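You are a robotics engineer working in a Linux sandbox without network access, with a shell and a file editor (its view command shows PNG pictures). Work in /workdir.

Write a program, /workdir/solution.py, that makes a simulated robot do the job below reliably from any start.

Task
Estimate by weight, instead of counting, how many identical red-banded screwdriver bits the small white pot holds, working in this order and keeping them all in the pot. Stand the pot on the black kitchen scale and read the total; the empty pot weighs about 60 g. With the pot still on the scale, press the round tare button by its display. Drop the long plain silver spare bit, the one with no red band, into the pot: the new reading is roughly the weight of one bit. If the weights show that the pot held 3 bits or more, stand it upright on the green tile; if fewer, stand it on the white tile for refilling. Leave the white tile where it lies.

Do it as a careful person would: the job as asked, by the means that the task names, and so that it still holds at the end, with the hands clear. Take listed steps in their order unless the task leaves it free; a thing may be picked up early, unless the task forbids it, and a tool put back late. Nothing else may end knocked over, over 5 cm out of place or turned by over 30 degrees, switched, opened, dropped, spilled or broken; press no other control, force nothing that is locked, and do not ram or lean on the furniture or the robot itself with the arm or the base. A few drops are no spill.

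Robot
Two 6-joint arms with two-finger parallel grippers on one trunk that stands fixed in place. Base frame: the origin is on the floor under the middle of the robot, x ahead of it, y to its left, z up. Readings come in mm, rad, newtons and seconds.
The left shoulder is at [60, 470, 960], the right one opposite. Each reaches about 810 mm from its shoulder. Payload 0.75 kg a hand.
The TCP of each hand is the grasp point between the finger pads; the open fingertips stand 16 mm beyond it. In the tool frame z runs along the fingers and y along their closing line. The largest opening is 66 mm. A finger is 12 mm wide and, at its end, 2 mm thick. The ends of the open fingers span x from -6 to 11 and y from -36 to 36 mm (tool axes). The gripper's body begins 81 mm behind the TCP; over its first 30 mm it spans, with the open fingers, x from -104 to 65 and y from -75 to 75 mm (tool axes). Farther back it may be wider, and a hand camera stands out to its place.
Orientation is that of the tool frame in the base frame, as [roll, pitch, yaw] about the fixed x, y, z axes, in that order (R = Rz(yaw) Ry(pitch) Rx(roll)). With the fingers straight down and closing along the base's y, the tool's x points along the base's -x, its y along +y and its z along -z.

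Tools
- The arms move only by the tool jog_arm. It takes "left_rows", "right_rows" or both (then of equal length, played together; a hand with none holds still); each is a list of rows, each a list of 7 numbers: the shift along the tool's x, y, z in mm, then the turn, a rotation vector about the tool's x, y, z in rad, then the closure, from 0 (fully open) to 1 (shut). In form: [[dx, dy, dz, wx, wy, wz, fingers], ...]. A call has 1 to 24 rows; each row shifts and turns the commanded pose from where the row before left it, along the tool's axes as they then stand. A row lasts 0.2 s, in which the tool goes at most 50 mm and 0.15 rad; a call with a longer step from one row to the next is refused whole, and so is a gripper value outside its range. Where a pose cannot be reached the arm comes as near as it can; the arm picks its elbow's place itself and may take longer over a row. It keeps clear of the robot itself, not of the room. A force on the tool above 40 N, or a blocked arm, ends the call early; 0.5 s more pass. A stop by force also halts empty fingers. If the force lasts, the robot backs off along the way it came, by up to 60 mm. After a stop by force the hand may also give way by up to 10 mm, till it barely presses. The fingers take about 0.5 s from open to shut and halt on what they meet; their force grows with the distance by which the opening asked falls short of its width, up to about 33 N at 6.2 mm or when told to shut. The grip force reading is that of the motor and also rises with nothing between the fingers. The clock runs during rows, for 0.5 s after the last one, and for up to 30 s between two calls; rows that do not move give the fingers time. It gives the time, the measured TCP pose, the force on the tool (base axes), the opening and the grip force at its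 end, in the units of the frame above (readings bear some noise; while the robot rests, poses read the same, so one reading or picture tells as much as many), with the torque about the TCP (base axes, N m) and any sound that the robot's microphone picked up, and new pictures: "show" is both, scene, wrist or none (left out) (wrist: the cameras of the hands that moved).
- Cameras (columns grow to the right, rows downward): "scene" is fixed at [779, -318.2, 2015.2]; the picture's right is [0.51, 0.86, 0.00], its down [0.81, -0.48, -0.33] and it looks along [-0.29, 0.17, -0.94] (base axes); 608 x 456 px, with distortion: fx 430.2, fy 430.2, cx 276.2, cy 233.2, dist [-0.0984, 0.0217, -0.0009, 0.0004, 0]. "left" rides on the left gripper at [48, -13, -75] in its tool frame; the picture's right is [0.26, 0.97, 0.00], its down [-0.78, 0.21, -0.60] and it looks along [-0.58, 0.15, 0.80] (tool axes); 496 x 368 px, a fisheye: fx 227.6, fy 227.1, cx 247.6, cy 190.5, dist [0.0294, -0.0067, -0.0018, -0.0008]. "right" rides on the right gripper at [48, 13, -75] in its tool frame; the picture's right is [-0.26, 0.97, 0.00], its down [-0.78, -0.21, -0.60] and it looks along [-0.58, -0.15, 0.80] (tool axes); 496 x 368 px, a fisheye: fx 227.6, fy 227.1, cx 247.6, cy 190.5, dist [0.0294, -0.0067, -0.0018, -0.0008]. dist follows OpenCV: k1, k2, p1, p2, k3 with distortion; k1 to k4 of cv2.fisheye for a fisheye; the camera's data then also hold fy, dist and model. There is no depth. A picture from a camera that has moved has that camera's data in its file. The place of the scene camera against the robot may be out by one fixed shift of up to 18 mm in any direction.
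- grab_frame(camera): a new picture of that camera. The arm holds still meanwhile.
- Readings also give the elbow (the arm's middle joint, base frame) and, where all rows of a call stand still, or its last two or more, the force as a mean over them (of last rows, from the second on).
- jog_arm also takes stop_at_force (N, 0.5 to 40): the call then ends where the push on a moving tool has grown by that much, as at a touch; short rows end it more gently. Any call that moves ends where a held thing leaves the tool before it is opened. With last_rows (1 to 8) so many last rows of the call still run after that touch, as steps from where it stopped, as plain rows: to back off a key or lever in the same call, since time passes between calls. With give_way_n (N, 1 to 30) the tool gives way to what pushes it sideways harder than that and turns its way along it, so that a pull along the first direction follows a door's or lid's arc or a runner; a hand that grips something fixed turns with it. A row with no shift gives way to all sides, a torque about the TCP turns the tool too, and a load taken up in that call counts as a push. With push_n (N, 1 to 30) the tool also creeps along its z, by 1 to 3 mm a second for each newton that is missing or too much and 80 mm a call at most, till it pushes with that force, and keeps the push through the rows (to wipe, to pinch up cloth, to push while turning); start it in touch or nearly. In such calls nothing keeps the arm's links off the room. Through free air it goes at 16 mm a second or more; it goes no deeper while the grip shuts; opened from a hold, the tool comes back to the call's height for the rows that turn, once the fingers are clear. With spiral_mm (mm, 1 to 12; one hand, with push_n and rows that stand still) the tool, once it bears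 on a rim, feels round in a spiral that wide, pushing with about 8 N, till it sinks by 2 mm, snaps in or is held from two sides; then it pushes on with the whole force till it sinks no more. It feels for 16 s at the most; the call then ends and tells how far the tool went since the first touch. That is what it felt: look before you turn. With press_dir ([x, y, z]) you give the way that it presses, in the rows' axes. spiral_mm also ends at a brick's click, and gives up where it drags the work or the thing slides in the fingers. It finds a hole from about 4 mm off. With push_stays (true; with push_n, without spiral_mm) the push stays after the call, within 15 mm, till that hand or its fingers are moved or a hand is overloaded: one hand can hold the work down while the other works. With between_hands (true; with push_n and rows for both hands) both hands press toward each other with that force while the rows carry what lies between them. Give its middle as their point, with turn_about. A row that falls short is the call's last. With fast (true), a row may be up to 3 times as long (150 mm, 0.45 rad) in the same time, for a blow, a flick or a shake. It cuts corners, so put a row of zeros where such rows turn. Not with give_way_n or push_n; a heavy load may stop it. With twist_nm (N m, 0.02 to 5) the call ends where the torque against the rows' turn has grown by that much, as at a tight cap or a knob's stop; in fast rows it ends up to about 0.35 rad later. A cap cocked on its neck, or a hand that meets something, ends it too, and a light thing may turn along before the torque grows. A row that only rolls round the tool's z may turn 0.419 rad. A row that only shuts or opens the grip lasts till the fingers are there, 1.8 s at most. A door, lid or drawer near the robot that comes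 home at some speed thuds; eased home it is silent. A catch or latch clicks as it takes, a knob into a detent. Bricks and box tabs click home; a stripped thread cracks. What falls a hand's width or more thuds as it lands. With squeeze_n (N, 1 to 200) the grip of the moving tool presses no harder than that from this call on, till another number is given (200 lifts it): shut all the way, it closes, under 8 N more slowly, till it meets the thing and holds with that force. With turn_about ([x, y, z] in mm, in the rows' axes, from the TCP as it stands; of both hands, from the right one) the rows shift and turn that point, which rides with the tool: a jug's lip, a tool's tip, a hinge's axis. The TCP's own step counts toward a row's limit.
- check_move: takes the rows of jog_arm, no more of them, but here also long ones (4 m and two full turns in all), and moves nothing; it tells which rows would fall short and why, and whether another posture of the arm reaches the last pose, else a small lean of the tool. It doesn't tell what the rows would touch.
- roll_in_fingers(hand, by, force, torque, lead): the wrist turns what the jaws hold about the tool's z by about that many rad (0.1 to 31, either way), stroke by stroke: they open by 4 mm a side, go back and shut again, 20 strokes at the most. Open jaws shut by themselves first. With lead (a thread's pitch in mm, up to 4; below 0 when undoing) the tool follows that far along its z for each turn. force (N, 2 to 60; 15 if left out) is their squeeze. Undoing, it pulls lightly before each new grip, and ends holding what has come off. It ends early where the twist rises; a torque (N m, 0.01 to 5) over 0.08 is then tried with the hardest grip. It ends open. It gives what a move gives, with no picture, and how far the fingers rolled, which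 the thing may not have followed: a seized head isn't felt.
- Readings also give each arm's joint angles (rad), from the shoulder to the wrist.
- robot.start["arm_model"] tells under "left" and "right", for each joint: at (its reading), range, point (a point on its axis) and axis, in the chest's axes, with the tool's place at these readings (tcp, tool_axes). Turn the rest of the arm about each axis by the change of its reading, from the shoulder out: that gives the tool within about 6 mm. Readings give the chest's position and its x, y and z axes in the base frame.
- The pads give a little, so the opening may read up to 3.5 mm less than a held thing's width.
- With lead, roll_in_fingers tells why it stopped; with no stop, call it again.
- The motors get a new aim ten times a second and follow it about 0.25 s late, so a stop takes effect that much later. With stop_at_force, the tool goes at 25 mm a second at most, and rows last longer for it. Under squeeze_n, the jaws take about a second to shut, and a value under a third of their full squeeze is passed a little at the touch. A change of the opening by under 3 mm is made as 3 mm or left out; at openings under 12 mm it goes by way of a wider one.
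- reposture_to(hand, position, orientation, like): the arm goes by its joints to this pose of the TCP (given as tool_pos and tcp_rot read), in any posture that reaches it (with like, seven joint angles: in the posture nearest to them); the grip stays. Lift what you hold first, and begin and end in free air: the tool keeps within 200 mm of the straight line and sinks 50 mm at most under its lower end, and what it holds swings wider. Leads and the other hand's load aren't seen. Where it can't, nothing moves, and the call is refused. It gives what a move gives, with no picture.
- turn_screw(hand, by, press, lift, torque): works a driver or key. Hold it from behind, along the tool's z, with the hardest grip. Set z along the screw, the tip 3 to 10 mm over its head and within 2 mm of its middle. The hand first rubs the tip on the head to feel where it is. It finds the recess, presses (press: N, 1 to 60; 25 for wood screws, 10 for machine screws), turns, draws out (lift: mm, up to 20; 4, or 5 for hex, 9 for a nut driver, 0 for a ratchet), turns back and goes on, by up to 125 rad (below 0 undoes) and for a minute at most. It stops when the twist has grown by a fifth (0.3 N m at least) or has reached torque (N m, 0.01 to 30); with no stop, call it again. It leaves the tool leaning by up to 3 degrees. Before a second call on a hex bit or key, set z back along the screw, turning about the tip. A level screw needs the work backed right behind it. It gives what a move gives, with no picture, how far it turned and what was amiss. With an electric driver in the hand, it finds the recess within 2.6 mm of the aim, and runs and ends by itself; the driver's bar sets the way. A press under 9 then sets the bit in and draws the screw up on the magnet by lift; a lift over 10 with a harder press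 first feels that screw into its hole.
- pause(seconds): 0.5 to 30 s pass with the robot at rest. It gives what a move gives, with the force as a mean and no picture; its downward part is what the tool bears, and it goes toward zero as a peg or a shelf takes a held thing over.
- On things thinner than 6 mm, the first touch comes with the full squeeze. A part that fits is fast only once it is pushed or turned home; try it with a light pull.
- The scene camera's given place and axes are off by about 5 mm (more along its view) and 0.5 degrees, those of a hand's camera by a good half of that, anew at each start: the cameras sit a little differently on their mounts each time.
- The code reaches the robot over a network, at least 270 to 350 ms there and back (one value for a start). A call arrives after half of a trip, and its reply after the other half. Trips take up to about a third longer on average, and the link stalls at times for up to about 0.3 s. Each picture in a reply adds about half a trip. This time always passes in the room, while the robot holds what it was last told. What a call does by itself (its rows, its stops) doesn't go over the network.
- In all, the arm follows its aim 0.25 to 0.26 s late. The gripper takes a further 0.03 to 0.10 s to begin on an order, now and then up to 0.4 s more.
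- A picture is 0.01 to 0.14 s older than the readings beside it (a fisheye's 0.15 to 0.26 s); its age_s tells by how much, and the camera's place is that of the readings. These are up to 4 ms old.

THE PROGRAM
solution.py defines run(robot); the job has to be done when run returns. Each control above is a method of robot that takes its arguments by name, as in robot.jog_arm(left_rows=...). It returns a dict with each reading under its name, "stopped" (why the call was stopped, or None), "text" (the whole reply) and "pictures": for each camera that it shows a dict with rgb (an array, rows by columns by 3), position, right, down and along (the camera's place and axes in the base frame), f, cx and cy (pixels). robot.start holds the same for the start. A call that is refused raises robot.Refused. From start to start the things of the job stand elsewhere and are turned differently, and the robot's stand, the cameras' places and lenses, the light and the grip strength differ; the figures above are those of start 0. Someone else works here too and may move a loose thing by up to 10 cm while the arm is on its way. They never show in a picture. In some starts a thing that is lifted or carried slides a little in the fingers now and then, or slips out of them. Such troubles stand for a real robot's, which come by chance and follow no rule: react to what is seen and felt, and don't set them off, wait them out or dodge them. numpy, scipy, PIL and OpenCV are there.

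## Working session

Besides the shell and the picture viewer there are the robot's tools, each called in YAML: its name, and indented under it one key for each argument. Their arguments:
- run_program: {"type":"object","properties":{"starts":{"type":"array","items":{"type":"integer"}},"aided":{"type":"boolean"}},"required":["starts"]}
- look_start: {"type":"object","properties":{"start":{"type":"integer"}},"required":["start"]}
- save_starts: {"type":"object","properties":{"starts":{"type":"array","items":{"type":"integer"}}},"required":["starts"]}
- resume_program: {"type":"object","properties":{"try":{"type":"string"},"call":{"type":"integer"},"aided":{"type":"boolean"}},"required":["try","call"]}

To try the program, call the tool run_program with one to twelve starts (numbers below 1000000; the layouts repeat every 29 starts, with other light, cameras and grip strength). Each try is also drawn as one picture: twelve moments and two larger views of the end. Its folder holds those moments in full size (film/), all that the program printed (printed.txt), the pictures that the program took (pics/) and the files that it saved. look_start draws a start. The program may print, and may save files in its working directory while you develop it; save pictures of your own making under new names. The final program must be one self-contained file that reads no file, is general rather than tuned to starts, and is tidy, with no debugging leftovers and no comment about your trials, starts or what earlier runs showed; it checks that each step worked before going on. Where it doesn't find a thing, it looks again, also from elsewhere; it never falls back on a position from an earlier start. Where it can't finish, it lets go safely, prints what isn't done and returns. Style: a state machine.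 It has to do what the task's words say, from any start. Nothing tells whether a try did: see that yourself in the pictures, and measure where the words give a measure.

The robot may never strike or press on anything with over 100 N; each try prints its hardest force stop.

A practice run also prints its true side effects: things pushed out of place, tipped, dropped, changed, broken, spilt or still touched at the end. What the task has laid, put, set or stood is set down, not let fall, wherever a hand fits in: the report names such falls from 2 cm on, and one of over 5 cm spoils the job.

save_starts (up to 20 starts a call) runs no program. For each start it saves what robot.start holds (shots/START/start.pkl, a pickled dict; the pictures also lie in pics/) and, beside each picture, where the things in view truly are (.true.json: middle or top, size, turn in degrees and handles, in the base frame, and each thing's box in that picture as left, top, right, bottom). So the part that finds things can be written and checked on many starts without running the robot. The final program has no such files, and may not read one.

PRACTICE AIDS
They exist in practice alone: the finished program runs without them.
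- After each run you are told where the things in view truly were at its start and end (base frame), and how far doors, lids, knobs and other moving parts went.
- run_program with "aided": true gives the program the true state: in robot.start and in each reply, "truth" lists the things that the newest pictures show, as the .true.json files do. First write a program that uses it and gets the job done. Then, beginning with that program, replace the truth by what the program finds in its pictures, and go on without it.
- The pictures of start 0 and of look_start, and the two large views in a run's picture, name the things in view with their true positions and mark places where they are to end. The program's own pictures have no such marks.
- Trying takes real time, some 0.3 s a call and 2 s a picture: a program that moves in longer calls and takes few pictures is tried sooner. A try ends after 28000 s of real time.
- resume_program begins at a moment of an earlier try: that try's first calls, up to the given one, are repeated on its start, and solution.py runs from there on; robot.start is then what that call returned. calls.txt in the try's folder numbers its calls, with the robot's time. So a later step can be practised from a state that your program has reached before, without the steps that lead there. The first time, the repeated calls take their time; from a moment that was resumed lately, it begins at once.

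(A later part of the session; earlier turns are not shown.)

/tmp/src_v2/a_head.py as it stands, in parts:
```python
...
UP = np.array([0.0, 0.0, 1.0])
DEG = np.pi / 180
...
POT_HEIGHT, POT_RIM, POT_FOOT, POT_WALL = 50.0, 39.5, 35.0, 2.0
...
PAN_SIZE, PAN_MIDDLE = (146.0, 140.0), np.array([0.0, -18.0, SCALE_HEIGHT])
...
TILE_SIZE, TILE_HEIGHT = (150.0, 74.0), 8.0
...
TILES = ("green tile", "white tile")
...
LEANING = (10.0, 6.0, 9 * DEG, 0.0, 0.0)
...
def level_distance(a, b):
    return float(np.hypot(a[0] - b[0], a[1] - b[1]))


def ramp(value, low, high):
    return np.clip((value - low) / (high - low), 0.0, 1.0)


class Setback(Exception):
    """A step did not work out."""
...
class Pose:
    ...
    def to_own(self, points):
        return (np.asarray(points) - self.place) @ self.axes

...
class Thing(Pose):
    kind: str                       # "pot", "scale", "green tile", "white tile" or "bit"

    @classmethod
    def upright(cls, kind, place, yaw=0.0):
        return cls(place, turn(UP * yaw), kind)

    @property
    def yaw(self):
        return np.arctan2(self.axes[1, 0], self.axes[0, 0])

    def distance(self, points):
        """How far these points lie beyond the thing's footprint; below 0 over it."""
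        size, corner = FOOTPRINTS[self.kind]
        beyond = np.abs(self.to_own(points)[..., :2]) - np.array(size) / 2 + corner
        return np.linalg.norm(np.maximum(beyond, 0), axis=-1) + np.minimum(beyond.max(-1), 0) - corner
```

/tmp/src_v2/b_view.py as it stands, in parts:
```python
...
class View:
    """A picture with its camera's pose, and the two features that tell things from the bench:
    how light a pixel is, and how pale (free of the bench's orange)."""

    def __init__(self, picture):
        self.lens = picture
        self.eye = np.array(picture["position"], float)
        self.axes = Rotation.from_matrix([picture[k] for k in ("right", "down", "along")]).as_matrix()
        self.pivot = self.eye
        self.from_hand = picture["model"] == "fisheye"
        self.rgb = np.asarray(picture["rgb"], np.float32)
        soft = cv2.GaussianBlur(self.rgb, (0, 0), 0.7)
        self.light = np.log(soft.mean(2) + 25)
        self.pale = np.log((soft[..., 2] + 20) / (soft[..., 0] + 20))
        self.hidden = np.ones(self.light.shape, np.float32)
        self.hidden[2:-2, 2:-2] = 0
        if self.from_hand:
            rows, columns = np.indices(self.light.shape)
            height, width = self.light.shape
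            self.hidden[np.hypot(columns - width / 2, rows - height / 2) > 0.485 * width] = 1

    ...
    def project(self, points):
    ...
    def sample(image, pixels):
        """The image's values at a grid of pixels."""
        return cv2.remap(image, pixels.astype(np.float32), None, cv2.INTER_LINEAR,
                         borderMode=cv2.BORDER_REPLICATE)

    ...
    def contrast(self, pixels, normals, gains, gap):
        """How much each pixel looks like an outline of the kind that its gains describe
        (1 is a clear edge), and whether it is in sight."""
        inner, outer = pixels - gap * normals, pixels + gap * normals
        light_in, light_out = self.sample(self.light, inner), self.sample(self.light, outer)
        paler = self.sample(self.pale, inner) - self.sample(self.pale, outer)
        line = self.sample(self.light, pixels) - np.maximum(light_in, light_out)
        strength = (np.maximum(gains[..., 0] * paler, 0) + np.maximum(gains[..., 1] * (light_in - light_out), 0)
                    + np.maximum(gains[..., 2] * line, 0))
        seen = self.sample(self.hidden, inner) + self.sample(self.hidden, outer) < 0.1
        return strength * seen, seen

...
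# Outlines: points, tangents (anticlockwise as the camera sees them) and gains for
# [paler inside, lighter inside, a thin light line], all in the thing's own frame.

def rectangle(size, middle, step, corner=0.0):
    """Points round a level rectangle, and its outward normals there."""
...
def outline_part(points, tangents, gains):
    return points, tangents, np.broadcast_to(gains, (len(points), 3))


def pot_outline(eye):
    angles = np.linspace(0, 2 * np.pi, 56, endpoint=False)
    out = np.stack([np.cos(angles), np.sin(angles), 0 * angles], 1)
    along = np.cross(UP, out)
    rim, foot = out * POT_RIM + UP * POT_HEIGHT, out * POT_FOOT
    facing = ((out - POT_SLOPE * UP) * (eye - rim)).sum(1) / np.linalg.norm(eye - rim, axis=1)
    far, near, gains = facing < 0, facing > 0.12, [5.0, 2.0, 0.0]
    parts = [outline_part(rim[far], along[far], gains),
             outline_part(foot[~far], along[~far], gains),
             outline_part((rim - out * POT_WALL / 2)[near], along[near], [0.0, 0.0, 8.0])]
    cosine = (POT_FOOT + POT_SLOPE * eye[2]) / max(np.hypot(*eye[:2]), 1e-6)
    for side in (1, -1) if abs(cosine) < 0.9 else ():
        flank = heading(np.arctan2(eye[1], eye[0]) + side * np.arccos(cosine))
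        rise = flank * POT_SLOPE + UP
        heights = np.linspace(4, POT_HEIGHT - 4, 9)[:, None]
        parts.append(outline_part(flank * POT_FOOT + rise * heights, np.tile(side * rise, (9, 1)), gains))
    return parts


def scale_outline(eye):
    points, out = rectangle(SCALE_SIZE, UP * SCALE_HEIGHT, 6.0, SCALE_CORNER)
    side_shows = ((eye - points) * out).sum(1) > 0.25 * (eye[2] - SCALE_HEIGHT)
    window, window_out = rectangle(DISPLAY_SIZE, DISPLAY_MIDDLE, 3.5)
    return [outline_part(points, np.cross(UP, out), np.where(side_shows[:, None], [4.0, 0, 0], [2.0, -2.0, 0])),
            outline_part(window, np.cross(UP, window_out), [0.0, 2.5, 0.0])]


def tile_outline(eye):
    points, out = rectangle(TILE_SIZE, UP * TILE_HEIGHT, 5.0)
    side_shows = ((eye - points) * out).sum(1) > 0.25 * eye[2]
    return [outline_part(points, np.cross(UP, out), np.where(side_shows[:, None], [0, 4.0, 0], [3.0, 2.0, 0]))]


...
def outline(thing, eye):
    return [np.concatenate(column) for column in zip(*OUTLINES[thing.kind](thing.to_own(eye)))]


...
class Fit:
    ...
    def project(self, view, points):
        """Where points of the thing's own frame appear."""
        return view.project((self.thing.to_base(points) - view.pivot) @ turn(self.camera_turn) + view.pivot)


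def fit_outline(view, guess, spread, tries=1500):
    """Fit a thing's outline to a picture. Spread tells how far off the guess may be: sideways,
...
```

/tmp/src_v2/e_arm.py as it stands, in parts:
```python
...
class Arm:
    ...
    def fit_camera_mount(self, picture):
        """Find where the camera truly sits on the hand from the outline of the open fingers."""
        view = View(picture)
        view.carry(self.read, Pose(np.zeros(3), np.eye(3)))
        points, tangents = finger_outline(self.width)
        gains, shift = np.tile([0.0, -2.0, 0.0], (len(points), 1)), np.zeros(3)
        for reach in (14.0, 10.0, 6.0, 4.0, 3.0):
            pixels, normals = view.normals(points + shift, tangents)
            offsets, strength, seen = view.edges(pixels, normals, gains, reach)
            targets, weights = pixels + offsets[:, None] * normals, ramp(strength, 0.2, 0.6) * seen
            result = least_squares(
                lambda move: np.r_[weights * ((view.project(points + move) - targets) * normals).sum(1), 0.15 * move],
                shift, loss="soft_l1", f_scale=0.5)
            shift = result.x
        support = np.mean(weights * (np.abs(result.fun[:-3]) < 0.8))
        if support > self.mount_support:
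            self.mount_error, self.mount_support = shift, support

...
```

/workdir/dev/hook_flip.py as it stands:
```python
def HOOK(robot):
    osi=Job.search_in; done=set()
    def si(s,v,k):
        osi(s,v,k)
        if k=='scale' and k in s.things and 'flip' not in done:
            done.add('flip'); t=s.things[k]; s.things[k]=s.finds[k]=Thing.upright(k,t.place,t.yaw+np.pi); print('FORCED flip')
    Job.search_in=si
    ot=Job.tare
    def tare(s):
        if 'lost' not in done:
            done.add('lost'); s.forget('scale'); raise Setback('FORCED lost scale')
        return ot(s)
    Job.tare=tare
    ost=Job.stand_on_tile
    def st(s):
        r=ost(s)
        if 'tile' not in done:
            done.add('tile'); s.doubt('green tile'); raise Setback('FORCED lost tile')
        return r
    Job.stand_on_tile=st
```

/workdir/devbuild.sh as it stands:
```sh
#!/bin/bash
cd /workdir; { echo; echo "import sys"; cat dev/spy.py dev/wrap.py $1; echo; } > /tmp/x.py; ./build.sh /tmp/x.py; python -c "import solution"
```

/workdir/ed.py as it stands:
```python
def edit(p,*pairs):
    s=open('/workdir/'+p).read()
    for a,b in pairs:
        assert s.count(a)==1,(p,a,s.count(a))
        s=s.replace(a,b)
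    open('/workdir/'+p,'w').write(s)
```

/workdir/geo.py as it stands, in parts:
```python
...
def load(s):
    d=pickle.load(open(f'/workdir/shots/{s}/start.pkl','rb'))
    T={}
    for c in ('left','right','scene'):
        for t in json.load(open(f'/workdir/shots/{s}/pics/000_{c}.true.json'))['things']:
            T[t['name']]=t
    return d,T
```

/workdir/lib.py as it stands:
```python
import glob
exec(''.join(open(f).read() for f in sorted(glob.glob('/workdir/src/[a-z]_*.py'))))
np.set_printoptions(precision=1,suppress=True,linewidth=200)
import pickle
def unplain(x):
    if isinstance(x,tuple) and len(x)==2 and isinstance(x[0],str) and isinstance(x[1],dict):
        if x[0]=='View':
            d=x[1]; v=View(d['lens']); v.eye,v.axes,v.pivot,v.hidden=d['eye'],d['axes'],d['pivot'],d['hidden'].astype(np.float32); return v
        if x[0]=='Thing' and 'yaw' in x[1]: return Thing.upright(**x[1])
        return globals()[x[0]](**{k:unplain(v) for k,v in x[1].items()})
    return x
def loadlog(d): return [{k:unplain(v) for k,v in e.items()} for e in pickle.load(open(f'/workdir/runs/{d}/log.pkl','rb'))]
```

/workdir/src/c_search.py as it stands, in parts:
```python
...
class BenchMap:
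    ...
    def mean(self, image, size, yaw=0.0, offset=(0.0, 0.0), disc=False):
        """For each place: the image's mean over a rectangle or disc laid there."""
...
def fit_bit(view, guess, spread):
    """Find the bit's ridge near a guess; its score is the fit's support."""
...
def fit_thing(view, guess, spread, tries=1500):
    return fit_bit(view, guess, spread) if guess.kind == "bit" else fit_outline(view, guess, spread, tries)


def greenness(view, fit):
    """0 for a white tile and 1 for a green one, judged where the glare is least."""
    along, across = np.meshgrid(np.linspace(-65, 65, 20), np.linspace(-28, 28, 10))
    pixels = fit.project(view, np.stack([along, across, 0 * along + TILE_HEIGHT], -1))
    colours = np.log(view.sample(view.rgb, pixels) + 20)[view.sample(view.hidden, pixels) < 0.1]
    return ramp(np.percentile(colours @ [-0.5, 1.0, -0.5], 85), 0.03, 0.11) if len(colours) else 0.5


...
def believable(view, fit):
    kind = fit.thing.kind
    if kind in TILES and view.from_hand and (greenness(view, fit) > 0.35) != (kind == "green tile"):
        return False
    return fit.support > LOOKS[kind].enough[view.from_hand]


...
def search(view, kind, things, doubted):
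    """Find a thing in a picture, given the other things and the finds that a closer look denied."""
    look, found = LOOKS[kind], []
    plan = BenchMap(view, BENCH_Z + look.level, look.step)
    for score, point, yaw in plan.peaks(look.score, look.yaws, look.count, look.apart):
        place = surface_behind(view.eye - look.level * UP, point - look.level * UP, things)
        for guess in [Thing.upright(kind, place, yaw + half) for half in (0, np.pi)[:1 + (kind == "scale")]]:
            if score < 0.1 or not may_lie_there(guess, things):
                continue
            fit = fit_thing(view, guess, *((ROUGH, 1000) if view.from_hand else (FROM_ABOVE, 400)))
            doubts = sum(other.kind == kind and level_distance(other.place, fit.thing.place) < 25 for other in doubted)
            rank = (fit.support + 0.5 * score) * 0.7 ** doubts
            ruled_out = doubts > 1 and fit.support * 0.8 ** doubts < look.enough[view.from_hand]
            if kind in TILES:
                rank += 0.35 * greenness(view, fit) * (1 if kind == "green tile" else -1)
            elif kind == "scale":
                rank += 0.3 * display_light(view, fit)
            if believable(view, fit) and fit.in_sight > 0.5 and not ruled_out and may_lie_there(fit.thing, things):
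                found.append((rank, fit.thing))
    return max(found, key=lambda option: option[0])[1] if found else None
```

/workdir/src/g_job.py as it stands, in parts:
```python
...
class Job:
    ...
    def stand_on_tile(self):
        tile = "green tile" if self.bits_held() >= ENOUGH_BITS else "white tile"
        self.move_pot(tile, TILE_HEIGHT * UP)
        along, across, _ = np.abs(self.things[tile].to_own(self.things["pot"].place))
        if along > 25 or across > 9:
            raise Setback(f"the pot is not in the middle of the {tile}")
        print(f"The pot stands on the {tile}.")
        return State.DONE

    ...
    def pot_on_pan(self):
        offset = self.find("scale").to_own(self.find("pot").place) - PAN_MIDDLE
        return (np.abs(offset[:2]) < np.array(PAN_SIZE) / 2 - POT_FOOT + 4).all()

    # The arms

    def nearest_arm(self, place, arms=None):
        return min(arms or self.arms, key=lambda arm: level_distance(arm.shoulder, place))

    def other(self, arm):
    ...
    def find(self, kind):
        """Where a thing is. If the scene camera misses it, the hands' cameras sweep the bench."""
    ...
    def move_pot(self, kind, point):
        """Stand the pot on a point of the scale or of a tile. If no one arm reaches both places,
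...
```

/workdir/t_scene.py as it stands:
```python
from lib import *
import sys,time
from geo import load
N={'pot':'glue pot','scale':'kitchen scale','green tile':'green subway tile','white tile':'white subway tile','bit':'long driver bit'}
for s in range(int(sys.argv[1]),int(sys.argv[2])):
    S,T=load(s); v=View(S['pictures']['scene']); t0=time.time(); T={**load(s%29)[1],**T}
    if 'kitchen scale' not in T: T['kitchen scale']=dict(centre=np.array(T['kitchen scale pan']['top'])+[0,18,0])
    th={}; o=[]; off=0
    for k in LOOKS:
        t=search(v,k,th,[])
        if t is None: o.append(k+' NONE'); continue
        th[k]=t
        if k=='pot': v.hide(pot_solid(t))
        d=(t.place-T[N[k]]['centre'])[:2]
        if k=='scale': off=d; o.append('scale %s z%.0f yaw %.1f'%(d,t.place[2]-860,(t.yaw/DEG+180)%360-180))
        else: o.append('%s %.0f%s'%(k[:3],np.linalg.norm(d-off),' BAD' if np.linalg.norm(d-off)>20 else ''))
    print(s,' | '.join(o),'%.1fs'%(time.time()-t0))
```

View /tmp/c.png

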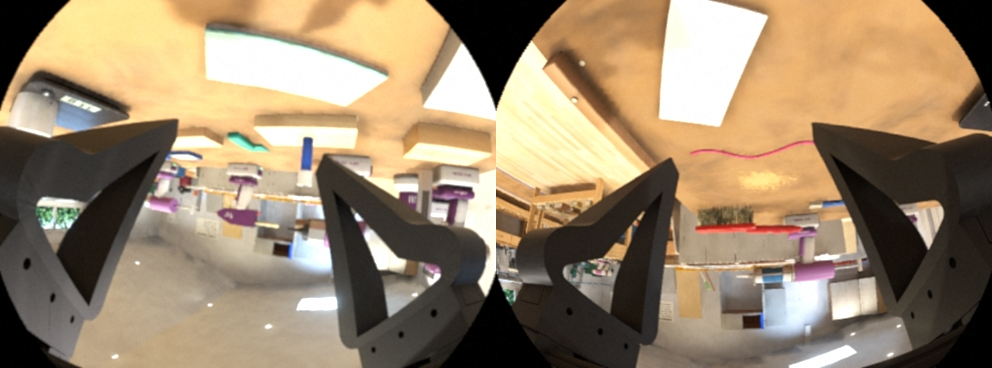

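```bash
cd /workdir && cat > t26.py <<'E'
from lib import *
import glob,sys
def cols(view,fit,points):
    pixels = fit.project(view, points[None])
    return view.sample(view.rgb, pixels)[view.sample(view.hidden, pixels) < 0.1]
R=[]
for d in sorted(glob.glob('runs/0[1-4]*/log.pkl')):
    d=d.split('/')[1]
    try: L=loadlog(d)
    except Exception as e: continue
    for i,e in enumerate(L):
        if e['kind'] not in TILES or 'fit' not in e or e['true'] is None or e['fit'].support<.7: continue
        f=e['fit']; v=e['view']; eye=f.thing.to_own(v.eye)
        pts,out=rectangle(TILE_SIZE,UP*TILE_HEIGHT/2,5.0)
        shows=((eye-pts)*out).sum(1)>0.25*eye[2]
        side=cols(v,f,pts[shows]) if shows.any() else np.zeros((0,3))
        along, across = np.meshgrid(np.linspace(-65, 65, 20), np.linspace(-28, 28, 10))
        top=cols(v,f,np.stack([along, across, 0 * along + TILE_HEIGHT], -1).reshape(-1,3))
        right=level_distance(f.thing.place,e['true'].place)<120
        R.append((d,i,e['tag'],(e['kind']=='green tile')==right,top,side))
pickle.dump(R,open('/tmp/gr.pkl','wb'))
E
python t26.py; cat > t27.py <<'E'
import pickle,numpy as np
np.set_printoptions(precision=3,suppress=True,linewidth=200)
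R=pickle.load(open('/tmp/gr.pkl','rb'))
for name,w in (('G-(R+B)/2',[-.5,1,-.5]),('G-.65R-.35B',[-.65,1,-.35]),('G-.75R',[-.75,1,-.25]),('G-R',[-1,1,0])):
  print(name)
  for g in (True,False):
    T=[np.percentile(np.log(r[4]+20)@w,85) for r in R if r[3]==g and len(r[4])>20 and (r[4].min(1)<245).mean()>.2]
    S=[np.median(np.log(r[5]+20)@w) for r in R if r[3]==g and len(r[5])>5]
    print('  green' if g else '  white','top',len(T),np.percentile(T,[0,2,50,98,100]),'side',len(S),np.percentile(S,[0,2,50,98,100]))
print([ (r[0],r[1],len(r[5])) for r in R if len(r[5])<6][:30], len(R))
for r in R:
    if r[0]=='047_start39623': print(r[:4],len(r[5]),np.median(r[5],0) if len(r[5]) else '',np.percentile(r[4],[5,50],axis=0).ravel())
E
python t27.py
```

```text
G-(R+B)/2
  green top 168 [0.098 0.112 0.159 0.191 0.195] side 120 [-0.013 -0.002  0.037  0.095  0.113]
  white top 23 [0.012 0.012 0.022 0.052 0.052] side 29 [-0.016 -0.012  0.016  0.042  0.05 ]
G-.65R-.35B
  green top 168 [0.088 0.097 0.145 0.175 0.224] side 120 [-0.077 -0.071 -0.011  0.052  0.062]
  white top 23 [-0.011 -0.008  0.009  0.039  0.039] side 29 [-0.089 -0.088 -0.06  -0.026 -0.025]
G-.75R
  green top 168 [0.077 0.082 0.136 0.171 0.245] side 120 [-0.132 -0.131 -0.048  0.026  0.041]
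  white top 23 [-0.025 -0.021  0.001  0.033  0.033] side 29 [-0.139 -0.138 -0.111 -0.066 -0.064]
G-R
  green top 168 [0.033 0.052 0.116 0.195 0.297] side 120 [-0.29  -0.273 -0.137 -0.034 -0.004]
  white top 23 [-0.056 -0.053 -0.012  0.028  0.029] side 29 [-0.279 -0.275 -0.238 -0.165 -0.162]
[('011_start1', 26, 0), ('011_start1', 32, 0), ('012_start10', 29, 0), ('012_start10', 35, 0), ('012_start24', 34, 0), ('012_start24', 40, 0), ('012_start8', 26, 0), ('012_start8', 34, 0), ('012_start8', 42, 0), ('012_start8', 48, 0), ('012_start8', 50, 0), ('013_start22', 39, 0), ('013_start8', 24, 0), ('013_start8', 31, 0), ('013_start8', 37, 0), ('013_start8', 40, 0), ('017_start0', 62, 0), ('017_start11', 38, 0), ('022_start12', 53, 0), ('022_start12', 56, 2), ('025_start19', 31, 0), ('025_start19', 34, 4), ('025_start21', 33, 5), ('025_start21', 39, 0), ('025_start21', 42, 4), ('025_start25', 41, 0), ('025_start26', 32, 5), ('025_start26', 38, 0), ('025_start28', 38, 0), ('025_start30', 25, 0)] 206
('047_start39623', 38, 'carry_pot', True) 29 [157.062 134.031 110.965] [253.586 253.297 253.186 254.809 254.835 254.825]
('047_start39623', 39, 'carry_pot', False) 6 [147.016 112.498  82.731] [253.306 253.398 251.211 254.81  254.828 254.739]
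('047_start39623', 40, 'carry_pot', True) 29 [155.261 133.359 110.508] [253.068 253.118 253.185 254.57  254.729 254.69 ]
('047_start39623', 41, 'carry_pot', True) 29 [172.062 148.355 121.094] [253.375 253.176 253.412 254.801 254.859 254.801]
('047_start39623', 42, 'carry_pot', False) 6 [142.202 107.934  78.891] [253.184 253.061 238.245 254.734 254.719 254.627]
('047_start39623', 43, 'carry_pot', False) 5 [142.438 108.562  79.188] [253.188 253.03  251.894 254.73  254.661 254.698]
```

```bash
cd /workdir && cat > t28.py <<'E'
from lib import *
from geo import load
R=[]
for s in list(range(40))+list(range(500,600)):
    S,T=load(s); v=View(S['pictures']['scene']); T={**load(s%29)[1],**T}; row=[s]
    for k,n in (('green tile','green subway tile'),('white tile','white subway tile')):
        g=Thing.upright(k,np.r_[T[n]['centre'][:2],860.],T[n]['yaw']*DEG)
        f=fit_outline(v,g,(10.,2.,0,2*DEG,0),400)
        along, across = np.meshgrid(np.linspace(-65, 65, 20), np.linspace(-28, 28, 10))
        c=v.sample(v.rgb,f.project(v, np.stack([along, across, 0 * along + TILE_HEIGHT], -1))).reshape(-1,3)
        row+=[f.support,np.percentile(np.log(c+20)@[-.5,1,-.5],85),np.percentile(np.log(c+20)@[-.65,1,-.35],85)]
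    R.append(row)
R=np.array(R); np.set_printoptions(precision=3)
print(R[np.argsort(R[:,3])[:10]]); print(R[np.argsort(-R[:,6])[:8]])
E
python t28.py
```

```text
[[ 30.      1.      0.017   0.016   1.      0.007   0.002]
 [536.      0.998   0.03    0.021   0.96    0.027   0.019]
 [549.      1.      0.053   0.039   0.929   0.026   0.017]
 [520.      0.772   0.048   0.043   0.934   0.009   0.007]
 [550.      0.997   0.055   0.044   0.812   0.012  -0.004]
 [ 27.      1.      0.086   0.063   0.876   0.025   0.001]
 [591.      0.955   0.074   0.063   0.743   0.01   -0.001]
 [ 36.      1.      0.072   0.063   1.      0.024   0.012]
 [518.      1.      0.078   0.069   0.893   0.005  -0.005]
 [521.      1.      0.076   0.071   0.943   0.009   0.006]]
[[544.      1.      0.153   0.174   0.956   0.026   0.036]
 [537.      0.967   0.146   0.143   0.621   0.033   0.034]
 [596.      1.      0.175   0.171   0.999   0.037   0.03 ]
 [512.      1.      0.185   0.174   1.      0.042   0.029]
 [ 25.      1.      0.168   0.173   1.      0.031   0.027]
 [ 28.      1.      0.17    0.159   1.      0.033   0.023]
 [534.      1.      0.135   0.129   0.844   0.024   0.022]
 [ 22.      1.      0.145   0.138   0.881   0.028   0.021]]
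```

```bash
cd /workdir && python - <<'E'
from ed import edit
edit('src/a_head.py',
('''    kind: str                       # "pot", "scale", "green tile", "white tile" or "bit"
''','''    kind: str                       # "pot", "scale", "green tile", "white tile" or "bit"
    green: float = 0.0              # the greenest that a tile has looked; glare turns a green one white
'''))
edit('src/c_search.py',
('''    return fit_bit(view, guess, spread) if guess.kind == "bit" else fit_outline(view, guess, spread, tries)
''','''    fit = fit_bit(view, guess, spread) if guess.kind == "bit" else fit_outline(view, guess, spread, tries)
    if guess.kind in TILES:
        fit.thing.green = max(guess.green, greenness(view, fit))
    return fit
'''),
('''    return ramp(np.percentile(colours @ [-0.5, 1.0, -0.5], 85), 0.03, 0.11) if len(colours) else 0.5
''','''    return ramp(np.percentile(colours @ [-0.65, 1.0, -0.35], 85), 0.0, 0.125) if len(colours) > 20 else 0.0
'''),
('''(greenness(view, fit) > 0.35) != (kind == "green tile")''','''(fit.thing.green > 0.5) != (kind == "green tile")'''),
('''                rank += 0.35 * greenness(view, fit) * (1 if kind == "green tile" else -1)
''','''                rank += fit.thing.green if kind == "green tile" else -fit.thing.green
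'''))
E
grep -n "green" src/*.py | cut -c1-150; (OMP_NUM_THREADS=1 python t_scene.py 0 40 > /tmp/s1.txt; OMP_NUM_THREADS=1 python t_scene.py 500 530 >> /tmp/s1.txt) & (OMP_NUM_THREADS=1 python t_scene.py 530 600 > /tmp/s2.txt) ; wait; cat /tmp/s1.txt /tmp/s2.txt | wc -l; grep -h "BAD\|NONE\|yaw -\?1[0-9][0-9]" /tmp/s1.txt /tmp/s2.txt
```

```text
src/a_head.py:39:TILES = ("green tile", "white tile")
src/a_head.py:40:TOPS = {"scale": SCALE_HEIGHT, "green tile": TILE_HEIGHT, "white tile": TILE_HEIGHT}
src/a_head.py:42:              "green tile": (TILE_SIZE, 0.0), "white tile": (TILE_SIZE, 0.0)}
src/a_head.py:121:    kind: str                       # "pot", "scale", "green tile", "white tile" or "bit"
src/a_head.py:122:    green: float = 0.0              # the greenest that a tile has looked; glare turns a green one white
src/b_view.py:158:OUTLINES = {"pot": pot_outline, "scale": scale_outline, "green tile": tile_outline, "white tile": tile_outline}
src/c_search.py:100:    "green tile": Look(tile_score, TILE_HEIGHT, 3.0, np.arange(0, 180, 6) * DEG, 4, 80, (0.55, 0.7)),
src/c_search.py:124:        fit.thing.green = max(guess.green, greenness(view, fit))
src/c_search.py:128:def greenness(view, fit):
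src/c_search.py:129:    """0 for a white tile and 1 for a green one, judged where the glare is least."""
src/c_search.py:147:    if kind in TILES and view.from_hand and (fit.thing.green > 0.5) != (kind == "green tile"):
src/c_search.py:188:                rank += fit.thing.green if kind == "green tile" else -fit.thing.green
src/g_job.py:105:        tile = "green tile" if self.bits_held() >= ENOUGH_BITS else "white tile"
src/g_job.py:191:        if kind == "green tile":
Still running in the background as job /tmp/bash_jobs.1000/de8eb112c62e (pid 11772).
```

```bash
tail -6 /tmp/bash_jobs.1000/de8eb112c62e/stdout; cd /workdir; sed -i "s/    G\['greenness'\]=.*//" mock.py; grep -n "Job.fit_near\|def si" mock.py
```

```text
src/c_search.py:147:    if kind in TILES and view.from_hand and (fit.thing.green > 0.5) != (kind == "green tile"):
src/c_search.py:188:                rank += fit.thing.green if kind == "green tile" else -fit.thing.green
src/g_job.py:105:        tile = "green tile" if self.bits_held() >= ENOUGH_BITS else "white tile"
src/g_job.py:191:        if kind == "green tile":
140
535 scale [3.9 5.9] z-1 yaw -0.2 | gre 4 | whi 3 | pot 1 | bit 40 BAD 10.4s
77:    def si(s,v,k): s.things[k]=s.finds[k]=Thing(w.th[k].place+v.e,w.th[k].axes,k)
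79:    Job.fit_near=lambda s,v,k,sp:Fit(Thing(w.th[k].place+v.e,w.th[k].axes,k),np.zeros(3),1.0,1.0)
```

```bash
cd /workdir && sed -i "s/Thing(w.th\[k\].place+v.e,w.th\[k\].axes,k)/Thing(w.th[k].place+v.e,w.th[k].axes,k,float(k=='green tile'))/g" mock.py && timeout 300 python fuzz.py 0 8 0.03 2>&1 | tail -4; ./devbuild.sh dev/hook_flip.py
```

```text
7 Not done: drop the spare bit into the po False {'the bit is not where it was expected.': 1, 'the bit slipped out of the fingers.': 1, 'the left arm was stopped by force.': 1, 'there is no way to take the bit.': 4} ['slip bit', 'slip bit']
Counter({('Done.', True): 7, ('Not done', False): 1})
```

run_program:
  starts: [39623,30,536]
  aided: true

```text
start 39623: the program ran to its end; ended at 536 s after 247 calls; force stops 0; side effects: none; picture: runs/048_start39623/film.png
truly, at the start (base frame, mm): glue pot middle [681.0, -244.0, 885.0], turned 2.0 degrees; kitchen scale pan top [620.0, -98.0, 878.0], turned 180.0 degrees; kitchen scale tare button middle [565.0, 6.0, 879.0], slid to -0.0 (shut 0.0, open 2.0); long driver bit middle [522.0, -278.0, 863.0], turned 26.0 degrees; green subway tile middle [665.0, 279.0, 864.0], turned 59.0 degrees; white subway tile middle [621.0, -547.0, 864.0], turned 156.0 degrees; kitchen scale middle [620.0, -80.0, 869.0], turned 180.0 degrees
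truly, at the end (base frame, mm): glue pot middle [668.0, 279.0, 893.0], turned 58.0 degrees; kitchen scale pan top [620.0, -98.0, 878.0], turned 180.0 degrees; kitchen scale tare button middle [565.0, 6.0, 879.0], slid to -0.0 (shut 0.0, open 2.0); long driver bit middle [665.0, 283.0, 887.0], turned 96.0 degrees; green subway tile middle [665.0, 279.0, 864.0], turned 59.0 degrees; white subway tile middle [621.0, -547.0, 864.0], turned 156.0 degrees; patched panel middle [620.0, 530.0, 869.0], turned -90.0 degrees
truly, parts that move: kitchen scale tare button slides from 0 (shut) to 2 (open) mm: -0 at the start, -0 to 2 on the way, -0 at the end; trim bench middle drawer slides from 0 (shut) to 360 (open) mm: 0 at the start, 0 to 0 on the way, 0 at the end; trim bench right drawer slides from 0 (shut) to 360 (open) mm: 0 at the start, 0 to 0 on the way, 0 at the end; trim bench left drawer slides from 0 (shut) to 360 (open) mm: 0 at the start, 0 to 0 on the way, 0 at the end; pipe expander trigger slides from 0 (shut) to 7 (open) mm: -0 at the start, -0 to -0 on the way, -0 at the end
[4] FORCED flip
[19] Setback while trying to stand the pot on the scale: the scale faces the other way.
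[88] The pot with its bits weighs 126 g.
[88] Setback while trying to tare the scale: FORCED lost scale.
[133] Setback while trying to drop the spare bit into the pot: the bit is not where it was expected.
[209] One bit weighs 11 g, so the pot held about 6 bits.
[298] Setback while trying to stand the pot on its tile: the pot is not where it was expected.
[315] Setback while trying to stand the pot on its tile: the pot is not where it was expected.
[332] Setback while trying to stand the pot on its tile: the pot is not where it was expected.
[406] Setback while trying to stand the pot on its tile: the pot is nowhere to be seen.
[437] Setback while trying to stand the pot on its tile: the pot is not where it was expected.
[454] Setback while trying to stand the pot on its tile: the pot is not where it was expected.
[529] Setback while trying to stand the pot on its tile: the pot is nowhere to be seen.
[536] Not done: stand the pot on its tile.

start 30: the program ran to its end; ended at 420 s after 211 calls; force stops 0; side effects: none; picture: runs/048_start30/film.png
truly, at the start (base frame, mm): glue pot middle [607.0, -244.0, 885.0], turned 74.0 degrees; kitchen scale pan top [620.0, -54.0, 878.0], turned 180.0 degrees; kitchen scale tare button middle [565.0, 50.0, 879.0], slid to -0.0 (shut 0.0, open 2.0); long driver bit middle [547.0, -345.0, 863.0], turned -147.0 degrees; green subway tile middle [638.0, 149.0, 864.0], turned -164.0 degrees; white subway tile middle [630.0, -460.0, 864.0], turned -8.0 degrees; kitchen scale middle [620.0, -36.0, 869.0], turned 180.0 degrees
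truly, at the end (base frame, mm): glue pot middle [640.0, 147.0, 893.0], turned 111.0 degrees; kitchen scale pan top [620.0, -54.0, 878.0], turned 180.0 degrees; kitchen scale tare button middle [565.0, 50.0, 879.0], slid to -0.0 (shut 0.0, open 2.0); long driver bit middle [635.0, 144.0, 887.0], turned -139.0 degrees; green subway tile middle [638.0, 149.0, 864.0], turned -164.0 degrees; white subway tile middle [630.0, -460.0, 864.0], turned -8.0 degrees; patched panel middle [620.0, 630.0, 869.0], turned -90.0 degrees
truly, parts that move: kitchen scale tare button slides from 0 (shut) to 2 (open) mm: -0 at the start, -0 to 2 on the way, -0 at the end; trim bench middle drawer slides from 0 (shut) to 360 (open) mm: 0 at the start, 0 to 0 on the way, 0 at the end; trim bench right drawer slides from 0 (shut) to 360 (open) mm: 0 at the start, 0 to 0 on the way, 0 at the end
[4] FORCED flip
[19] Setback while trying to stand the pot on the scale: the scale faces the other way.
[84] The pot with its bits weighs 126 g.
[84] Setback while trying to tare the scale: FORCED lost scale.
[138] Setback while trying to drop the spare bit into the pot: the bit is not where it was expected.
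[210] One bit weighs 11 g, so the pot held about 6 bits.
[303] The pot stands on the green tile.
[303] Setback while trying to stand the pot on its tile: FORCED lost tile.
[364] Setback while trying to stand the pot on its tile: the green tile is not where it was expected.
[412] The pot stands on the green tile.
[419] Done.

start 536: the program ran to its end; ended at 420 s after 213 calls; force stops 0; side effects: none; picture: runs/048_start536/film.png
truly, at the start (base frame, mm): glue pot middle [600.0, -240.0, 885.0], turned -90.0 degrees; kitchen scale pan top [620.0, -88.0, 878.0], turned 180.0 degrees; kitchen scale tare button middle [565.0, 16.0, 879.0], slid to -0.0 (shut 0.0, open 2.0); long driver bit middle [521.0, -313.0, 863.0], turned 160.0 degrees; green subway tile middle [575.0, 271.0, 864.0], turned -132.0 degrees; white subway tile middle [698.0, -397.0, 864.0], turned -106.0 degrees; driver bit middle [589.0, -235.0, 873.0], turned -90.0 degrees; driver bit middle [600.0, -235.0, 873.0], turned -90.0 degrees; driver bit middle [611.0, -236.0, 873.0], turned -90.0 degrees; kitchen scale middle [620.0, -70.0, 869.0], turned 180.0 degrees
truly, at the end (base frame, mm): glue pot middle [577.0, 270.0, 893.0], turned -44.0 degrees; kitchen scale pan top [620.0, -88.0, 878.0], turned 180.0 degrees; kitchen scale tare button middle [565.0, 16.0, 879.0], slid to -0.0 (shut 0.0, open 2.0); long driver bit middle [580.0, 287.0, 879.0], turned 169.0 degrees; green subway tile middle [575.0, 271.0, 864.0], turned -132.0 degrees; white subway tile middle [698.0, -397.0, 864.0], turned -106.0 degrees; patched panel middle [620.0, 530.0, 869.0], turned -90.0 degrees
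truly, parts that move: kitchen scale tare button slides from 0 (shut) to 2 (open) mm: -0 at the start, -0 to 2 on the way, -0 at the end; trim bench middle drawer slides from 0 (shut) to 360 (open) mm: 0 at the start, 0 to 0 on the way, 0 at the end; trim bench right drawer slides from 0 (shut) to 360 (open) mm: 0 at the start, 0 to 0 on the way, 0 at the end; trim bench left drawer slides from 0 (shut) to 360 (open) mm: 0 at the start, 0 to 0 on the way, 0 at the end
[5] FORCED flip
[20] Setback while trying to stand the pot on the scale: the scale faces the other way.
[88] The pot with its bits weighs 126 g.
[88] Setback while trying to tare the scale: FORCED lost scale.
[198] One bit weighs 11 g, so the pot held about 6 bits.
[286] The pot stands on the green tile.
[286] Setback while trying to stand the pot on its tile: FORCED lost tile.
[302] Setback while trying to stand the pot on its tile: the pot is not where it was expected.
[365] Setback while trying to stand the pot on its tile: the green tile is not where it was expected.
[413] The pot stands on the green tile.
[420] Done.
```

```bash
cd /workdir && grep -v "^      #" runs/048_start39623/detail.txt | sed -n '/One bit/,$p' | cut -c1-170 | sed -n 9,36p; grep -v "^      #" runs/048_start536/detail.txt | sed -n '/lost tile/,$p' | cut -c1-170 | head -12; cat > t29.py <<'E'
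from lib import *
import sys
from PIL import Image
def draw(e):
    v=e['view']; im=v.rgb.astype(np.uint8).copy(); f=e['fit']
    im=cv2.resize(im,None,fx=1.5,fy=1.5)
    p=f.project(v,outline(f.thing,v.eye)[0])*1.5
    for x,y in p: cv2.circle(im,(int(x),int(y)),1,(255,0,0),-1)
    return im[:330]
ims=[draw(loadlog(a.split(':')[0])[int(a.split(':')[1])]) for a in sys.argv[1:]]
Image.fromarray(np.vstack([np.hstack(ims[i:i+2]) for i in range(0,len(ims),2)])).save('/tmp/c.png')
E
```

```text
  FIT 36 refresh scale sup 1.00 0.44 step [ 0.6  2.1 -2.8] cam [-0.1  0.1 -0.3] true [ 1.5 -0.4 -3.4] tilt 0
  FIT 37 carry_pot green tile sup 1.00 1.00 step [-0.3 -1.3  0.8] cam [1.  1.3 0.1] true [-2.7  2.7  0.9] tilt 0
  FIT 38 grip_pot pot sup 0.70 1.00 step [-2.4  1.1  2.9] cam [0.5 0.8 0. ] true [-4.1 -1.6  3. ] tilt 0
  FIT 39 grip_pot pot sup 0.71 1.00 step [-0.7 -0.3  3.9] cam [0. 0. 0.] slant 2 true [-2.4 -2.9  4. ] tilt 0
  FIT 40 grip_pot pot sup 0.76 0.90 step [ 0.9 -0.5  0. ] cam [0.5 0.2 0. ] true [-3.2 -2.1  3.1] tilt 0
  FIT 41 grip_pot pot sup 0.78 0.90 step [ 1.6 -1.5  0.2] cam [0. 0. 0.] slant 1 true [-2.5 -3.1  3.2] tilt 0
  FIT 42 grip_pot pot sup 0.69 0.77 step [ 0.2 -0.5 -0.3] cam [0.7 0.5 0. ] true [-2.9 -2.5  2.7] tilt 0
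  FIT 43 bring_pot pot sup 0.62 0.54 step [-1.   1.6 -0.2] cam [ 1.5  4.7 -1.8] true [-2.8 -3.2  3.5] tilt 3
  FIT 44 bring_pot pot sup 0.59 0.55 step [ 0.2 -0.2 -0. ] cam [0.4 0.6 0.2] true [-1.4 -1.   5. ] tilt 2
  FIT 45 carry_pot green tile sup 1.00 0.34 step [ 2.3 -3.   1.3] cam [ 0.4  0.2 -0. ] true [-0.4 -0.2  2.3] tilt 0
  FIT 46 carry_pot pot sup 0.33 1.00 step [-1.4 -0.2  1.6] cam [-0.   0.2  0. ] true [-1.6 -1.2  5.3] tilt 0
  FIT 47 carry_pot pot sup 0.32 1.00 step [-0.8  0.6  2.4] cam [0. 0. 0.] slant 2 true [-1.  -0.3  6.1] tilt 0
[298] Setback while trying to stand the pot on its tile: the pot is not where it was expected.
  SEARCH 48 hand pot [662.8 273.  873.5] [668. 279. 868.]
  FIT 49 carry_pot green tile sup 0.95 0.63 step [ 0.6 -1.6 -0.1] cam [0.6 0.2 0.1] true [ 0.2 -1.8  2.2] tilt 0
  FIT 50 grip_pot pot sup 0.53 1.00 step [0.4 3.5 0.3] cam [ 0.4  0.6 -0. ] true [-4.8 -2.6  5.7] tilt 0
  FIT 51 grip_pot pot sup 0.44 1.00 step [-5.6  3.6  6.1] cam [0. 0. 0.] slant 2 true [-10.8  -2.4  11.6] tilt 0
[315] Setback while trying to stand the pot on its tile: the pot is not where it was expected.
  SEARCH 52 hand pot [663.3 277.  871.6] [668. 279. 868.]
  FIT 53 carry_pot green tile sup 1.00 0.58 step [ 0.1 -0.2  0.1] cam [0.5 0.2 0. ] true [ 0.3 -2.1  2.2] tilt 0
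  FIT 54 grip_pot pot sup 0.47 1.00 step [ 0.8 -0.8  2.6] cam [0.2 0.3 0. ] true [-3.9 -2.8  6.2] tilt 0
  FIT 55 grip_pot pot sup 0.38 1.00 step [-6.1 -1.5  8.4] cam [0. 0. 0.] slant 5 true [-10.8  -3.5  12. ] tilt 0
[332] Setback while trying to stand the pot on its tile: the pot is not where it was expected.
  SEARCH 56 hand pot None [668. 279. 868.]
  SEARCH 57 scene pot None [668. 279. 868.]
  SEARCH 58 hand pot None [668. 279. 868.]
  SEARCH 59 hand pot None [668. 279. 868.]
  SEARCH 60 hand pot None [668. 279. 868.]
[286] Setback while trying to stand the pot on its tile: FORCED lost tile.
  SEARCH 44 scene green tile [ 698.2 -396.4  860.6] [575. 271. 860.]
  SEARCH 44 scene white tile [610.8 448.2 860. ] [ 698. -397.  860.]
  FIT 44 grip_pot pot sup 0.67 1.00 step [ 0.8 -1.2  0.2] cam [0.2 0.7 0. ] true [ 1.4  1.6 -3.9] tilt 0
  FIT 45 grip_pot pot sup 0.67 1.00 step [ 2.2 -1.6  1.1] cam [0. 0. 0.] true [ 2.9  1.2 -3. ] tilt 0
  FIT 46 grip_pot pot sup 0.51 0.91 step [ 1.4 -1.1  0.8] cam [0.2 0.6 0.1] true [ 2.8  0.5 -3.1] tilt 0
  FIT 47 grip_pot pot sup 0.52 0.92 step [ 3.6 -2.   1.1] cam [0. 0. 0.] true [ 5.  -0.4 -2.9] tilt 0
[302] Setback while trying to stand the pot on its tile: the pot is not where it was expected.
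  SEARCH 48 hand pot [574.8 276.2 868.5] [578. 272. 868.]
  FIT 49 grip_pot pot sup 0.66 1.00 step [ 4.5 -2.5 -4.1] cam [0.2 0.7 0. ] true [ 1.3  1.7 -3.6] tilt 0
  FIT 50 grip_pot pot sup 0.67 1.00 step [ 6.1 -3.  -3.3] cam [0. 0. 0.] true [ 2.9  1.2 -2.8] tilt 0
  FIT 51 grip_pot pot sup 0.57 0.92 step [ 1.7 -1.2  0.7] cam [0.2 0.6 0.1] true [ 3.   0.6 -2.9] tilt 0
```

```bash
cd /workdir && python t29.py 048_start39623:46 048_start39623:50 048_start39623:38 048_start536:46
```

```text
(no output)
```

View /tmp/c.png

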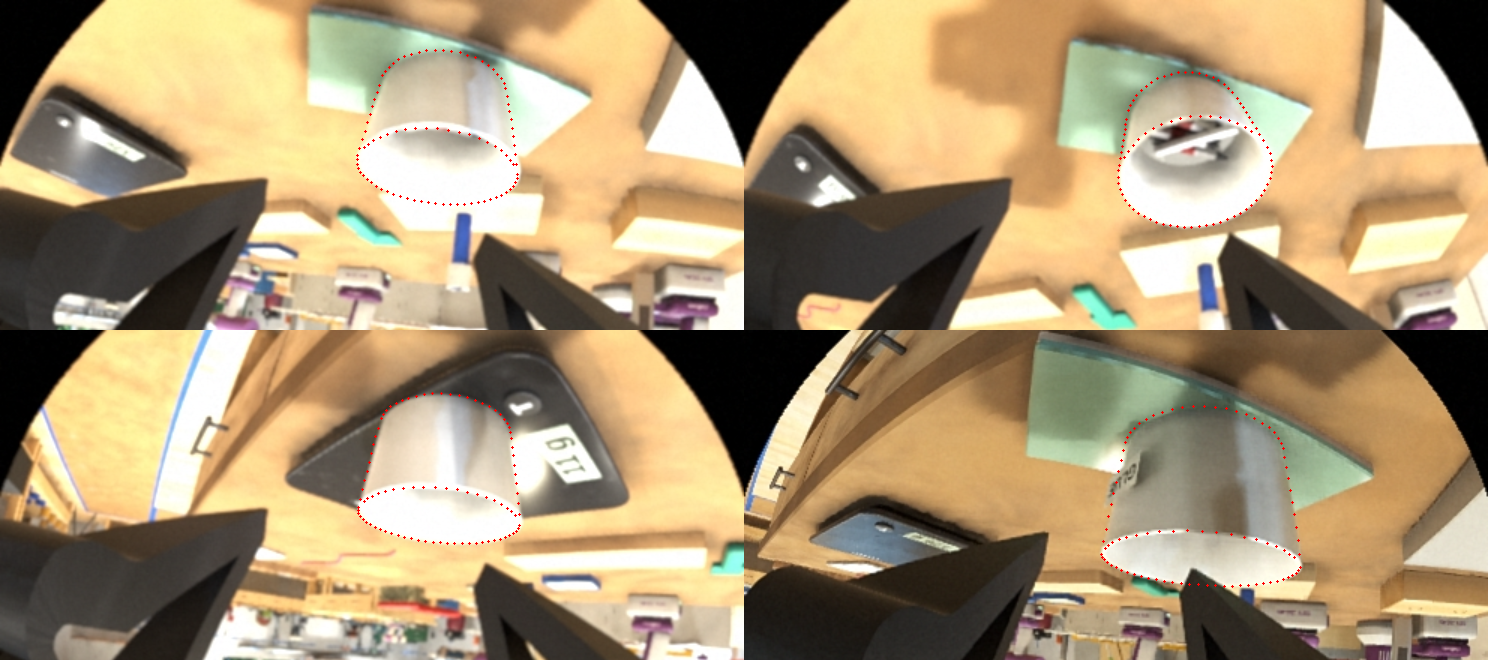

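```bash
cd /workdir && python - <<'E'
from ed import edit
edit('src/b_view.py',
('''    """A picture with its camera's pose, and the two features that tell things from the bench:
    how light a pixel is, and how pale (free of the bench's orange)."""
''','''    """A picture with its camera's pose, and the features that tell things apart: how light a
    pixel is, how pale (free of the bench's orange) and how green."""
'''),
('''        self.pale = np.log((soft[..., 2] + 20) / (soft[..., 0] + 20))
''','''        red, green, blue = np.log(np.moveaxis(soft, -1, 0).copy() + 20)
        self.pale, self.green = blue - red, green - 0.65 * red - 0.35 * blue
'''),
('''        paler = self.sample(self.pale, inner) - self.sample(self.pale, outer)
        line = self.sample(self.light, pixels) - np.maximum(light_in, light_out)
        strength = (np.maximum(gains[..., 0] * paler, 0) + np.maximum(gains[..., 1] * (light_in - light_out), 0)
                    + np.maximum(gains[..., 2] * line, 0))
''','''        cues = (self.sample(self.pale, inner) - self.sample(self.pale, outer), light_in - light_out,
                self.sample(self.green, inner) - self.sample(self.green, outer),
                self.sample(self.light, pixels) - np.maximum(light_in, light_out))
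        strength = sum(np.maximum(gains[..., i] * cue, 0) for i, cue in enumerate(cues))
'''),
('''# [paler inside, lighter inside, a thin light line], all in the thing's own frame.''','''# [paler inside, lighter inside, greener inside, a thin light line], all in the thing's own frame.'''),
('''np.broadcast_to(gains, (len(points), 3))''','''np.broadcast_to(gains, (len(points), 4))'''),
('''facing > 0.12, [5.0, 2.0, 0.0]''','''facing > 0.12, [5, 2, -5, 0]'''),
('''along[near], [0.0, 0.0, 8.0])]''','''along[near], [0, 0, 0, 8])]'''),
('''[4.0, 0, 0], [2.0, -2.0, 0])),''','''[4, 0, 0, 0], [2, -2, 0, 0])),'''),
('''[0.0, 2.5, 0.0])]''','''[0, 2.5, 0, 0])]'''),
('''[0, 4.0, 0], [3.0, 2.0, 0]))]''','''[0, 4, 0, 0], [3, 2, 0, 0]))]'''))
edit('src/e_arm.py',('''np.tile([0.0, -2.0, 0.0], (len(points), 1))''','''np.tile([0, -2, 0, 0], (len(points), 1))'''))
edit('src/c_search.py',
('''    colours = np.log(view.sample(view.rgb, pixels) + 20)[view.sample(view.hidden, pixels) < 0.1]
    return ramp(np.percentile(colours @ [-0.65, 1.0, -0.35], 85), 0.0, 0.125) if len(colours) > 20 else 0.0
''','''    green = view.sample(view.green, pixels)[view.sample(view.hidden, pixels) < 0.1]
    return ramp(np.percentile(green, 85), 0.0, 0.125) if len(green) > 20 else 0.0
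'''))
edit('src/g_job.py',
('''        self.move_pot(tile, TILE_HEIGHT * UP)
        along, across, _ = np.abs(self.things[tile].to_own(self.things["pot"].place))
        if along > 25 or across > 9:
            raise Setback(f"the pot is not in the middle of the {tile}")
''','''        if not self.pot_on_tile(tile):
            self.move_pot(tile, TILE_HEIGHT * UP)
            if not self.pot_on_tile(tile):
                raise Setback(f"the pot is not in the middle of the {tile}")
'''),
('''        return (np.abs(offset[:2]) < np.array(PAN_SIZE) / 2 - POT_FOOT + 4).all()
''','''        return (np.abs(offset[:2]) < np.array(PAN_SIZE) / 2 - POT_FOOT + 4).all()

    def pot_on_tile(self, tile):
        pot = self.find("pot")
        along, across, _ = np.abs(self.find(tile).to_own(pot.place))
        return along < 25 and across < 9 and pot.slant < 8 * DEG
'''))
E
cat > t30.py <<'E'
from lib import *
import glob,sys
R=[]
for n,d in enumerate(sorted(glob.glob('runs/04[2-8]*/log.pkl'))):
    if n%2!=int(sys.argv[1]): continue
    d=d.split('/')[1]
    try: L=loadlog(d)
    except Exception as e: print(d,e); continue
    tile=[e['true'] for e in L if e['kind']=='green tile' and e['true'] is not None]
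    for i,e in enumerate(L):
        if e['kind']!='pot' or 'fit' not in e or e['true'] is None or tuple(e['spread'])==LEANING: continue
        o=e['fit']; f=fit_outline(e['view'],e['guess'],e['spread'])
        on=bool(tile) and tile[-1].distance(e['true'].place)<0
        R.append((d,i,e['tag'],on,o.support,f.support,np.linalg.norm(o.thing.place-f.thing.place),np.linalg.norm(o.thing.place-e['true'].place),np.linalg.norm(f.thing.place-e['true'].place)))
pickle.dump(R,open(f'/tmp/pf{sys.argv[1]}.pkl','wb'))
E
OMP_NUM_THREADS=1 python t30.py 0 & OMP_NUM_THREADS=1 python t30.py 1; wait; python - <<'E'
import pickle,numpy as np
np.set_printoptions(precision=2,suppress=True,linewidth=200)
R=pickle.load(open('/tmp/pf0.pkl','rb'))+pickle.load(open('/tmp/pf1.pkl','rb'))
for tag in sorted({r[2] for r in R}):
  for on in (False,True):
    A=np.array([r[4:] for r in R if r[2]==tag and r[3]==on])
    if len(A): print(tag,'on tile' if on else 'else',len(A),'sup old',np.percentile(A[:,0],[0,5,50]),'new',np.percentile(A[:,1],[0,5,50]),'shift',np.percentile(A[:,2],[50,95,100]),'err',np.percentile(A[:,3],[50,95]),np.percentile(A[:,4],[50,95]))
for r in R:
    if r[6]>3 or r[5]<.55: print(r[:4],np.array(r[4:]))
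E
```

```text
bring_pot else 104 sup old [0.62 0.66 0.79] new [0.63 0.67 0.8 ] shift [0.04 0.36 1.46] err [ 6.2  15.64] [ 6.2 15.6]
bring_pot on tile 31 sup old [0.35 0.5  0.63] new [0.65 0.66 0.73] shift [0.14 0.87 1.14] err [ 6.43 13.33] [ 6.45 13.13]
carry_pot else 42 sup old [0.74 0.78 0.92] new [0.74 0.81 0.93] shift [0.02 0.12 0.19] err [ 6.62 14.09] [ 6.62 14.11]
carry_pot on tile 25 sup old [0.33 0.63 0.7 ] new [0.47 0.71 0.86] shift [0.56 1.44 2.41] err [ 6.09 12.25] [ 5.7  12.15]
drop_bit else 28 sup old [0.77 0.79 0.92] new [0.77 0.83 0.92] shift [0.03 0.41 1.05] err [ 3.91 12.7 ] [ 3.91 12.67]
grip_pot else 186 sup old [0.67 0.72 0.92] new [0.67 0.73 0.92] shift [0.03 0.1  0.63] err [ 6.65 14.98] [ 6.63 15.01]
grip_pot on tile 24 sup old [0.47 0.49 0.59] new [0.59 0.68 0.75] shift [0.53 4.92 5.16] err [ 5.3  13.75] [ 5.15 13.51]
refresh else 3 sup old [0.97 0.97 0.98] new [0.98 0.98 0.98] shift [0.04 0.06 0.06] err [2.6  2.66] [2.58 2.64]
('048_start39623', 46, 'carry_pot', np.True_) [0.33 0.47 0.27 5.64 5.7 ]
('048_start39623', 50, 'grip_pot', np.True_) [0.53 0.74 4.89 7.91 5.79]
('048_start39623', 54, 'grip_pot', np.True_) [0.47 0.68 4.16 7.84 5.64]
('048_start39623', 70, 'grip_pot', np.True_) [0.5  0.71 4.93 7.87 6.15]
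('048_start39623', 74, 'grip_pot', np.True_) [0.54 0.7  5.16 7.47 5.46]
```

```bash
cd /workdir && ./devbuild.sh; (OMP_NUM_THREADS=1 python t_scene.py 0 40 > /tmp/s1.txt; OMP_NUM_THREADS=1 python t_scene.py 500 515 >> /tmp/s1.txt) & (OMP_NUM_THREADS=1 python t_scene.py 515 565 > /tmp/s2.txt) ; wait; cat /tmp/s1.txt /tmp/s2.txt | wc -l; grep -h "BAD\|NONE\|yaw -\?1[0-9][0-9]" /tmp/s1.txt /tmp/s2.txt
```

```text
105
535 scale [3.9 5.9] z-1 yaw -0.2 | gre 4 | whi 3 | pot 1 | bit 40 BAD 8.2s
```

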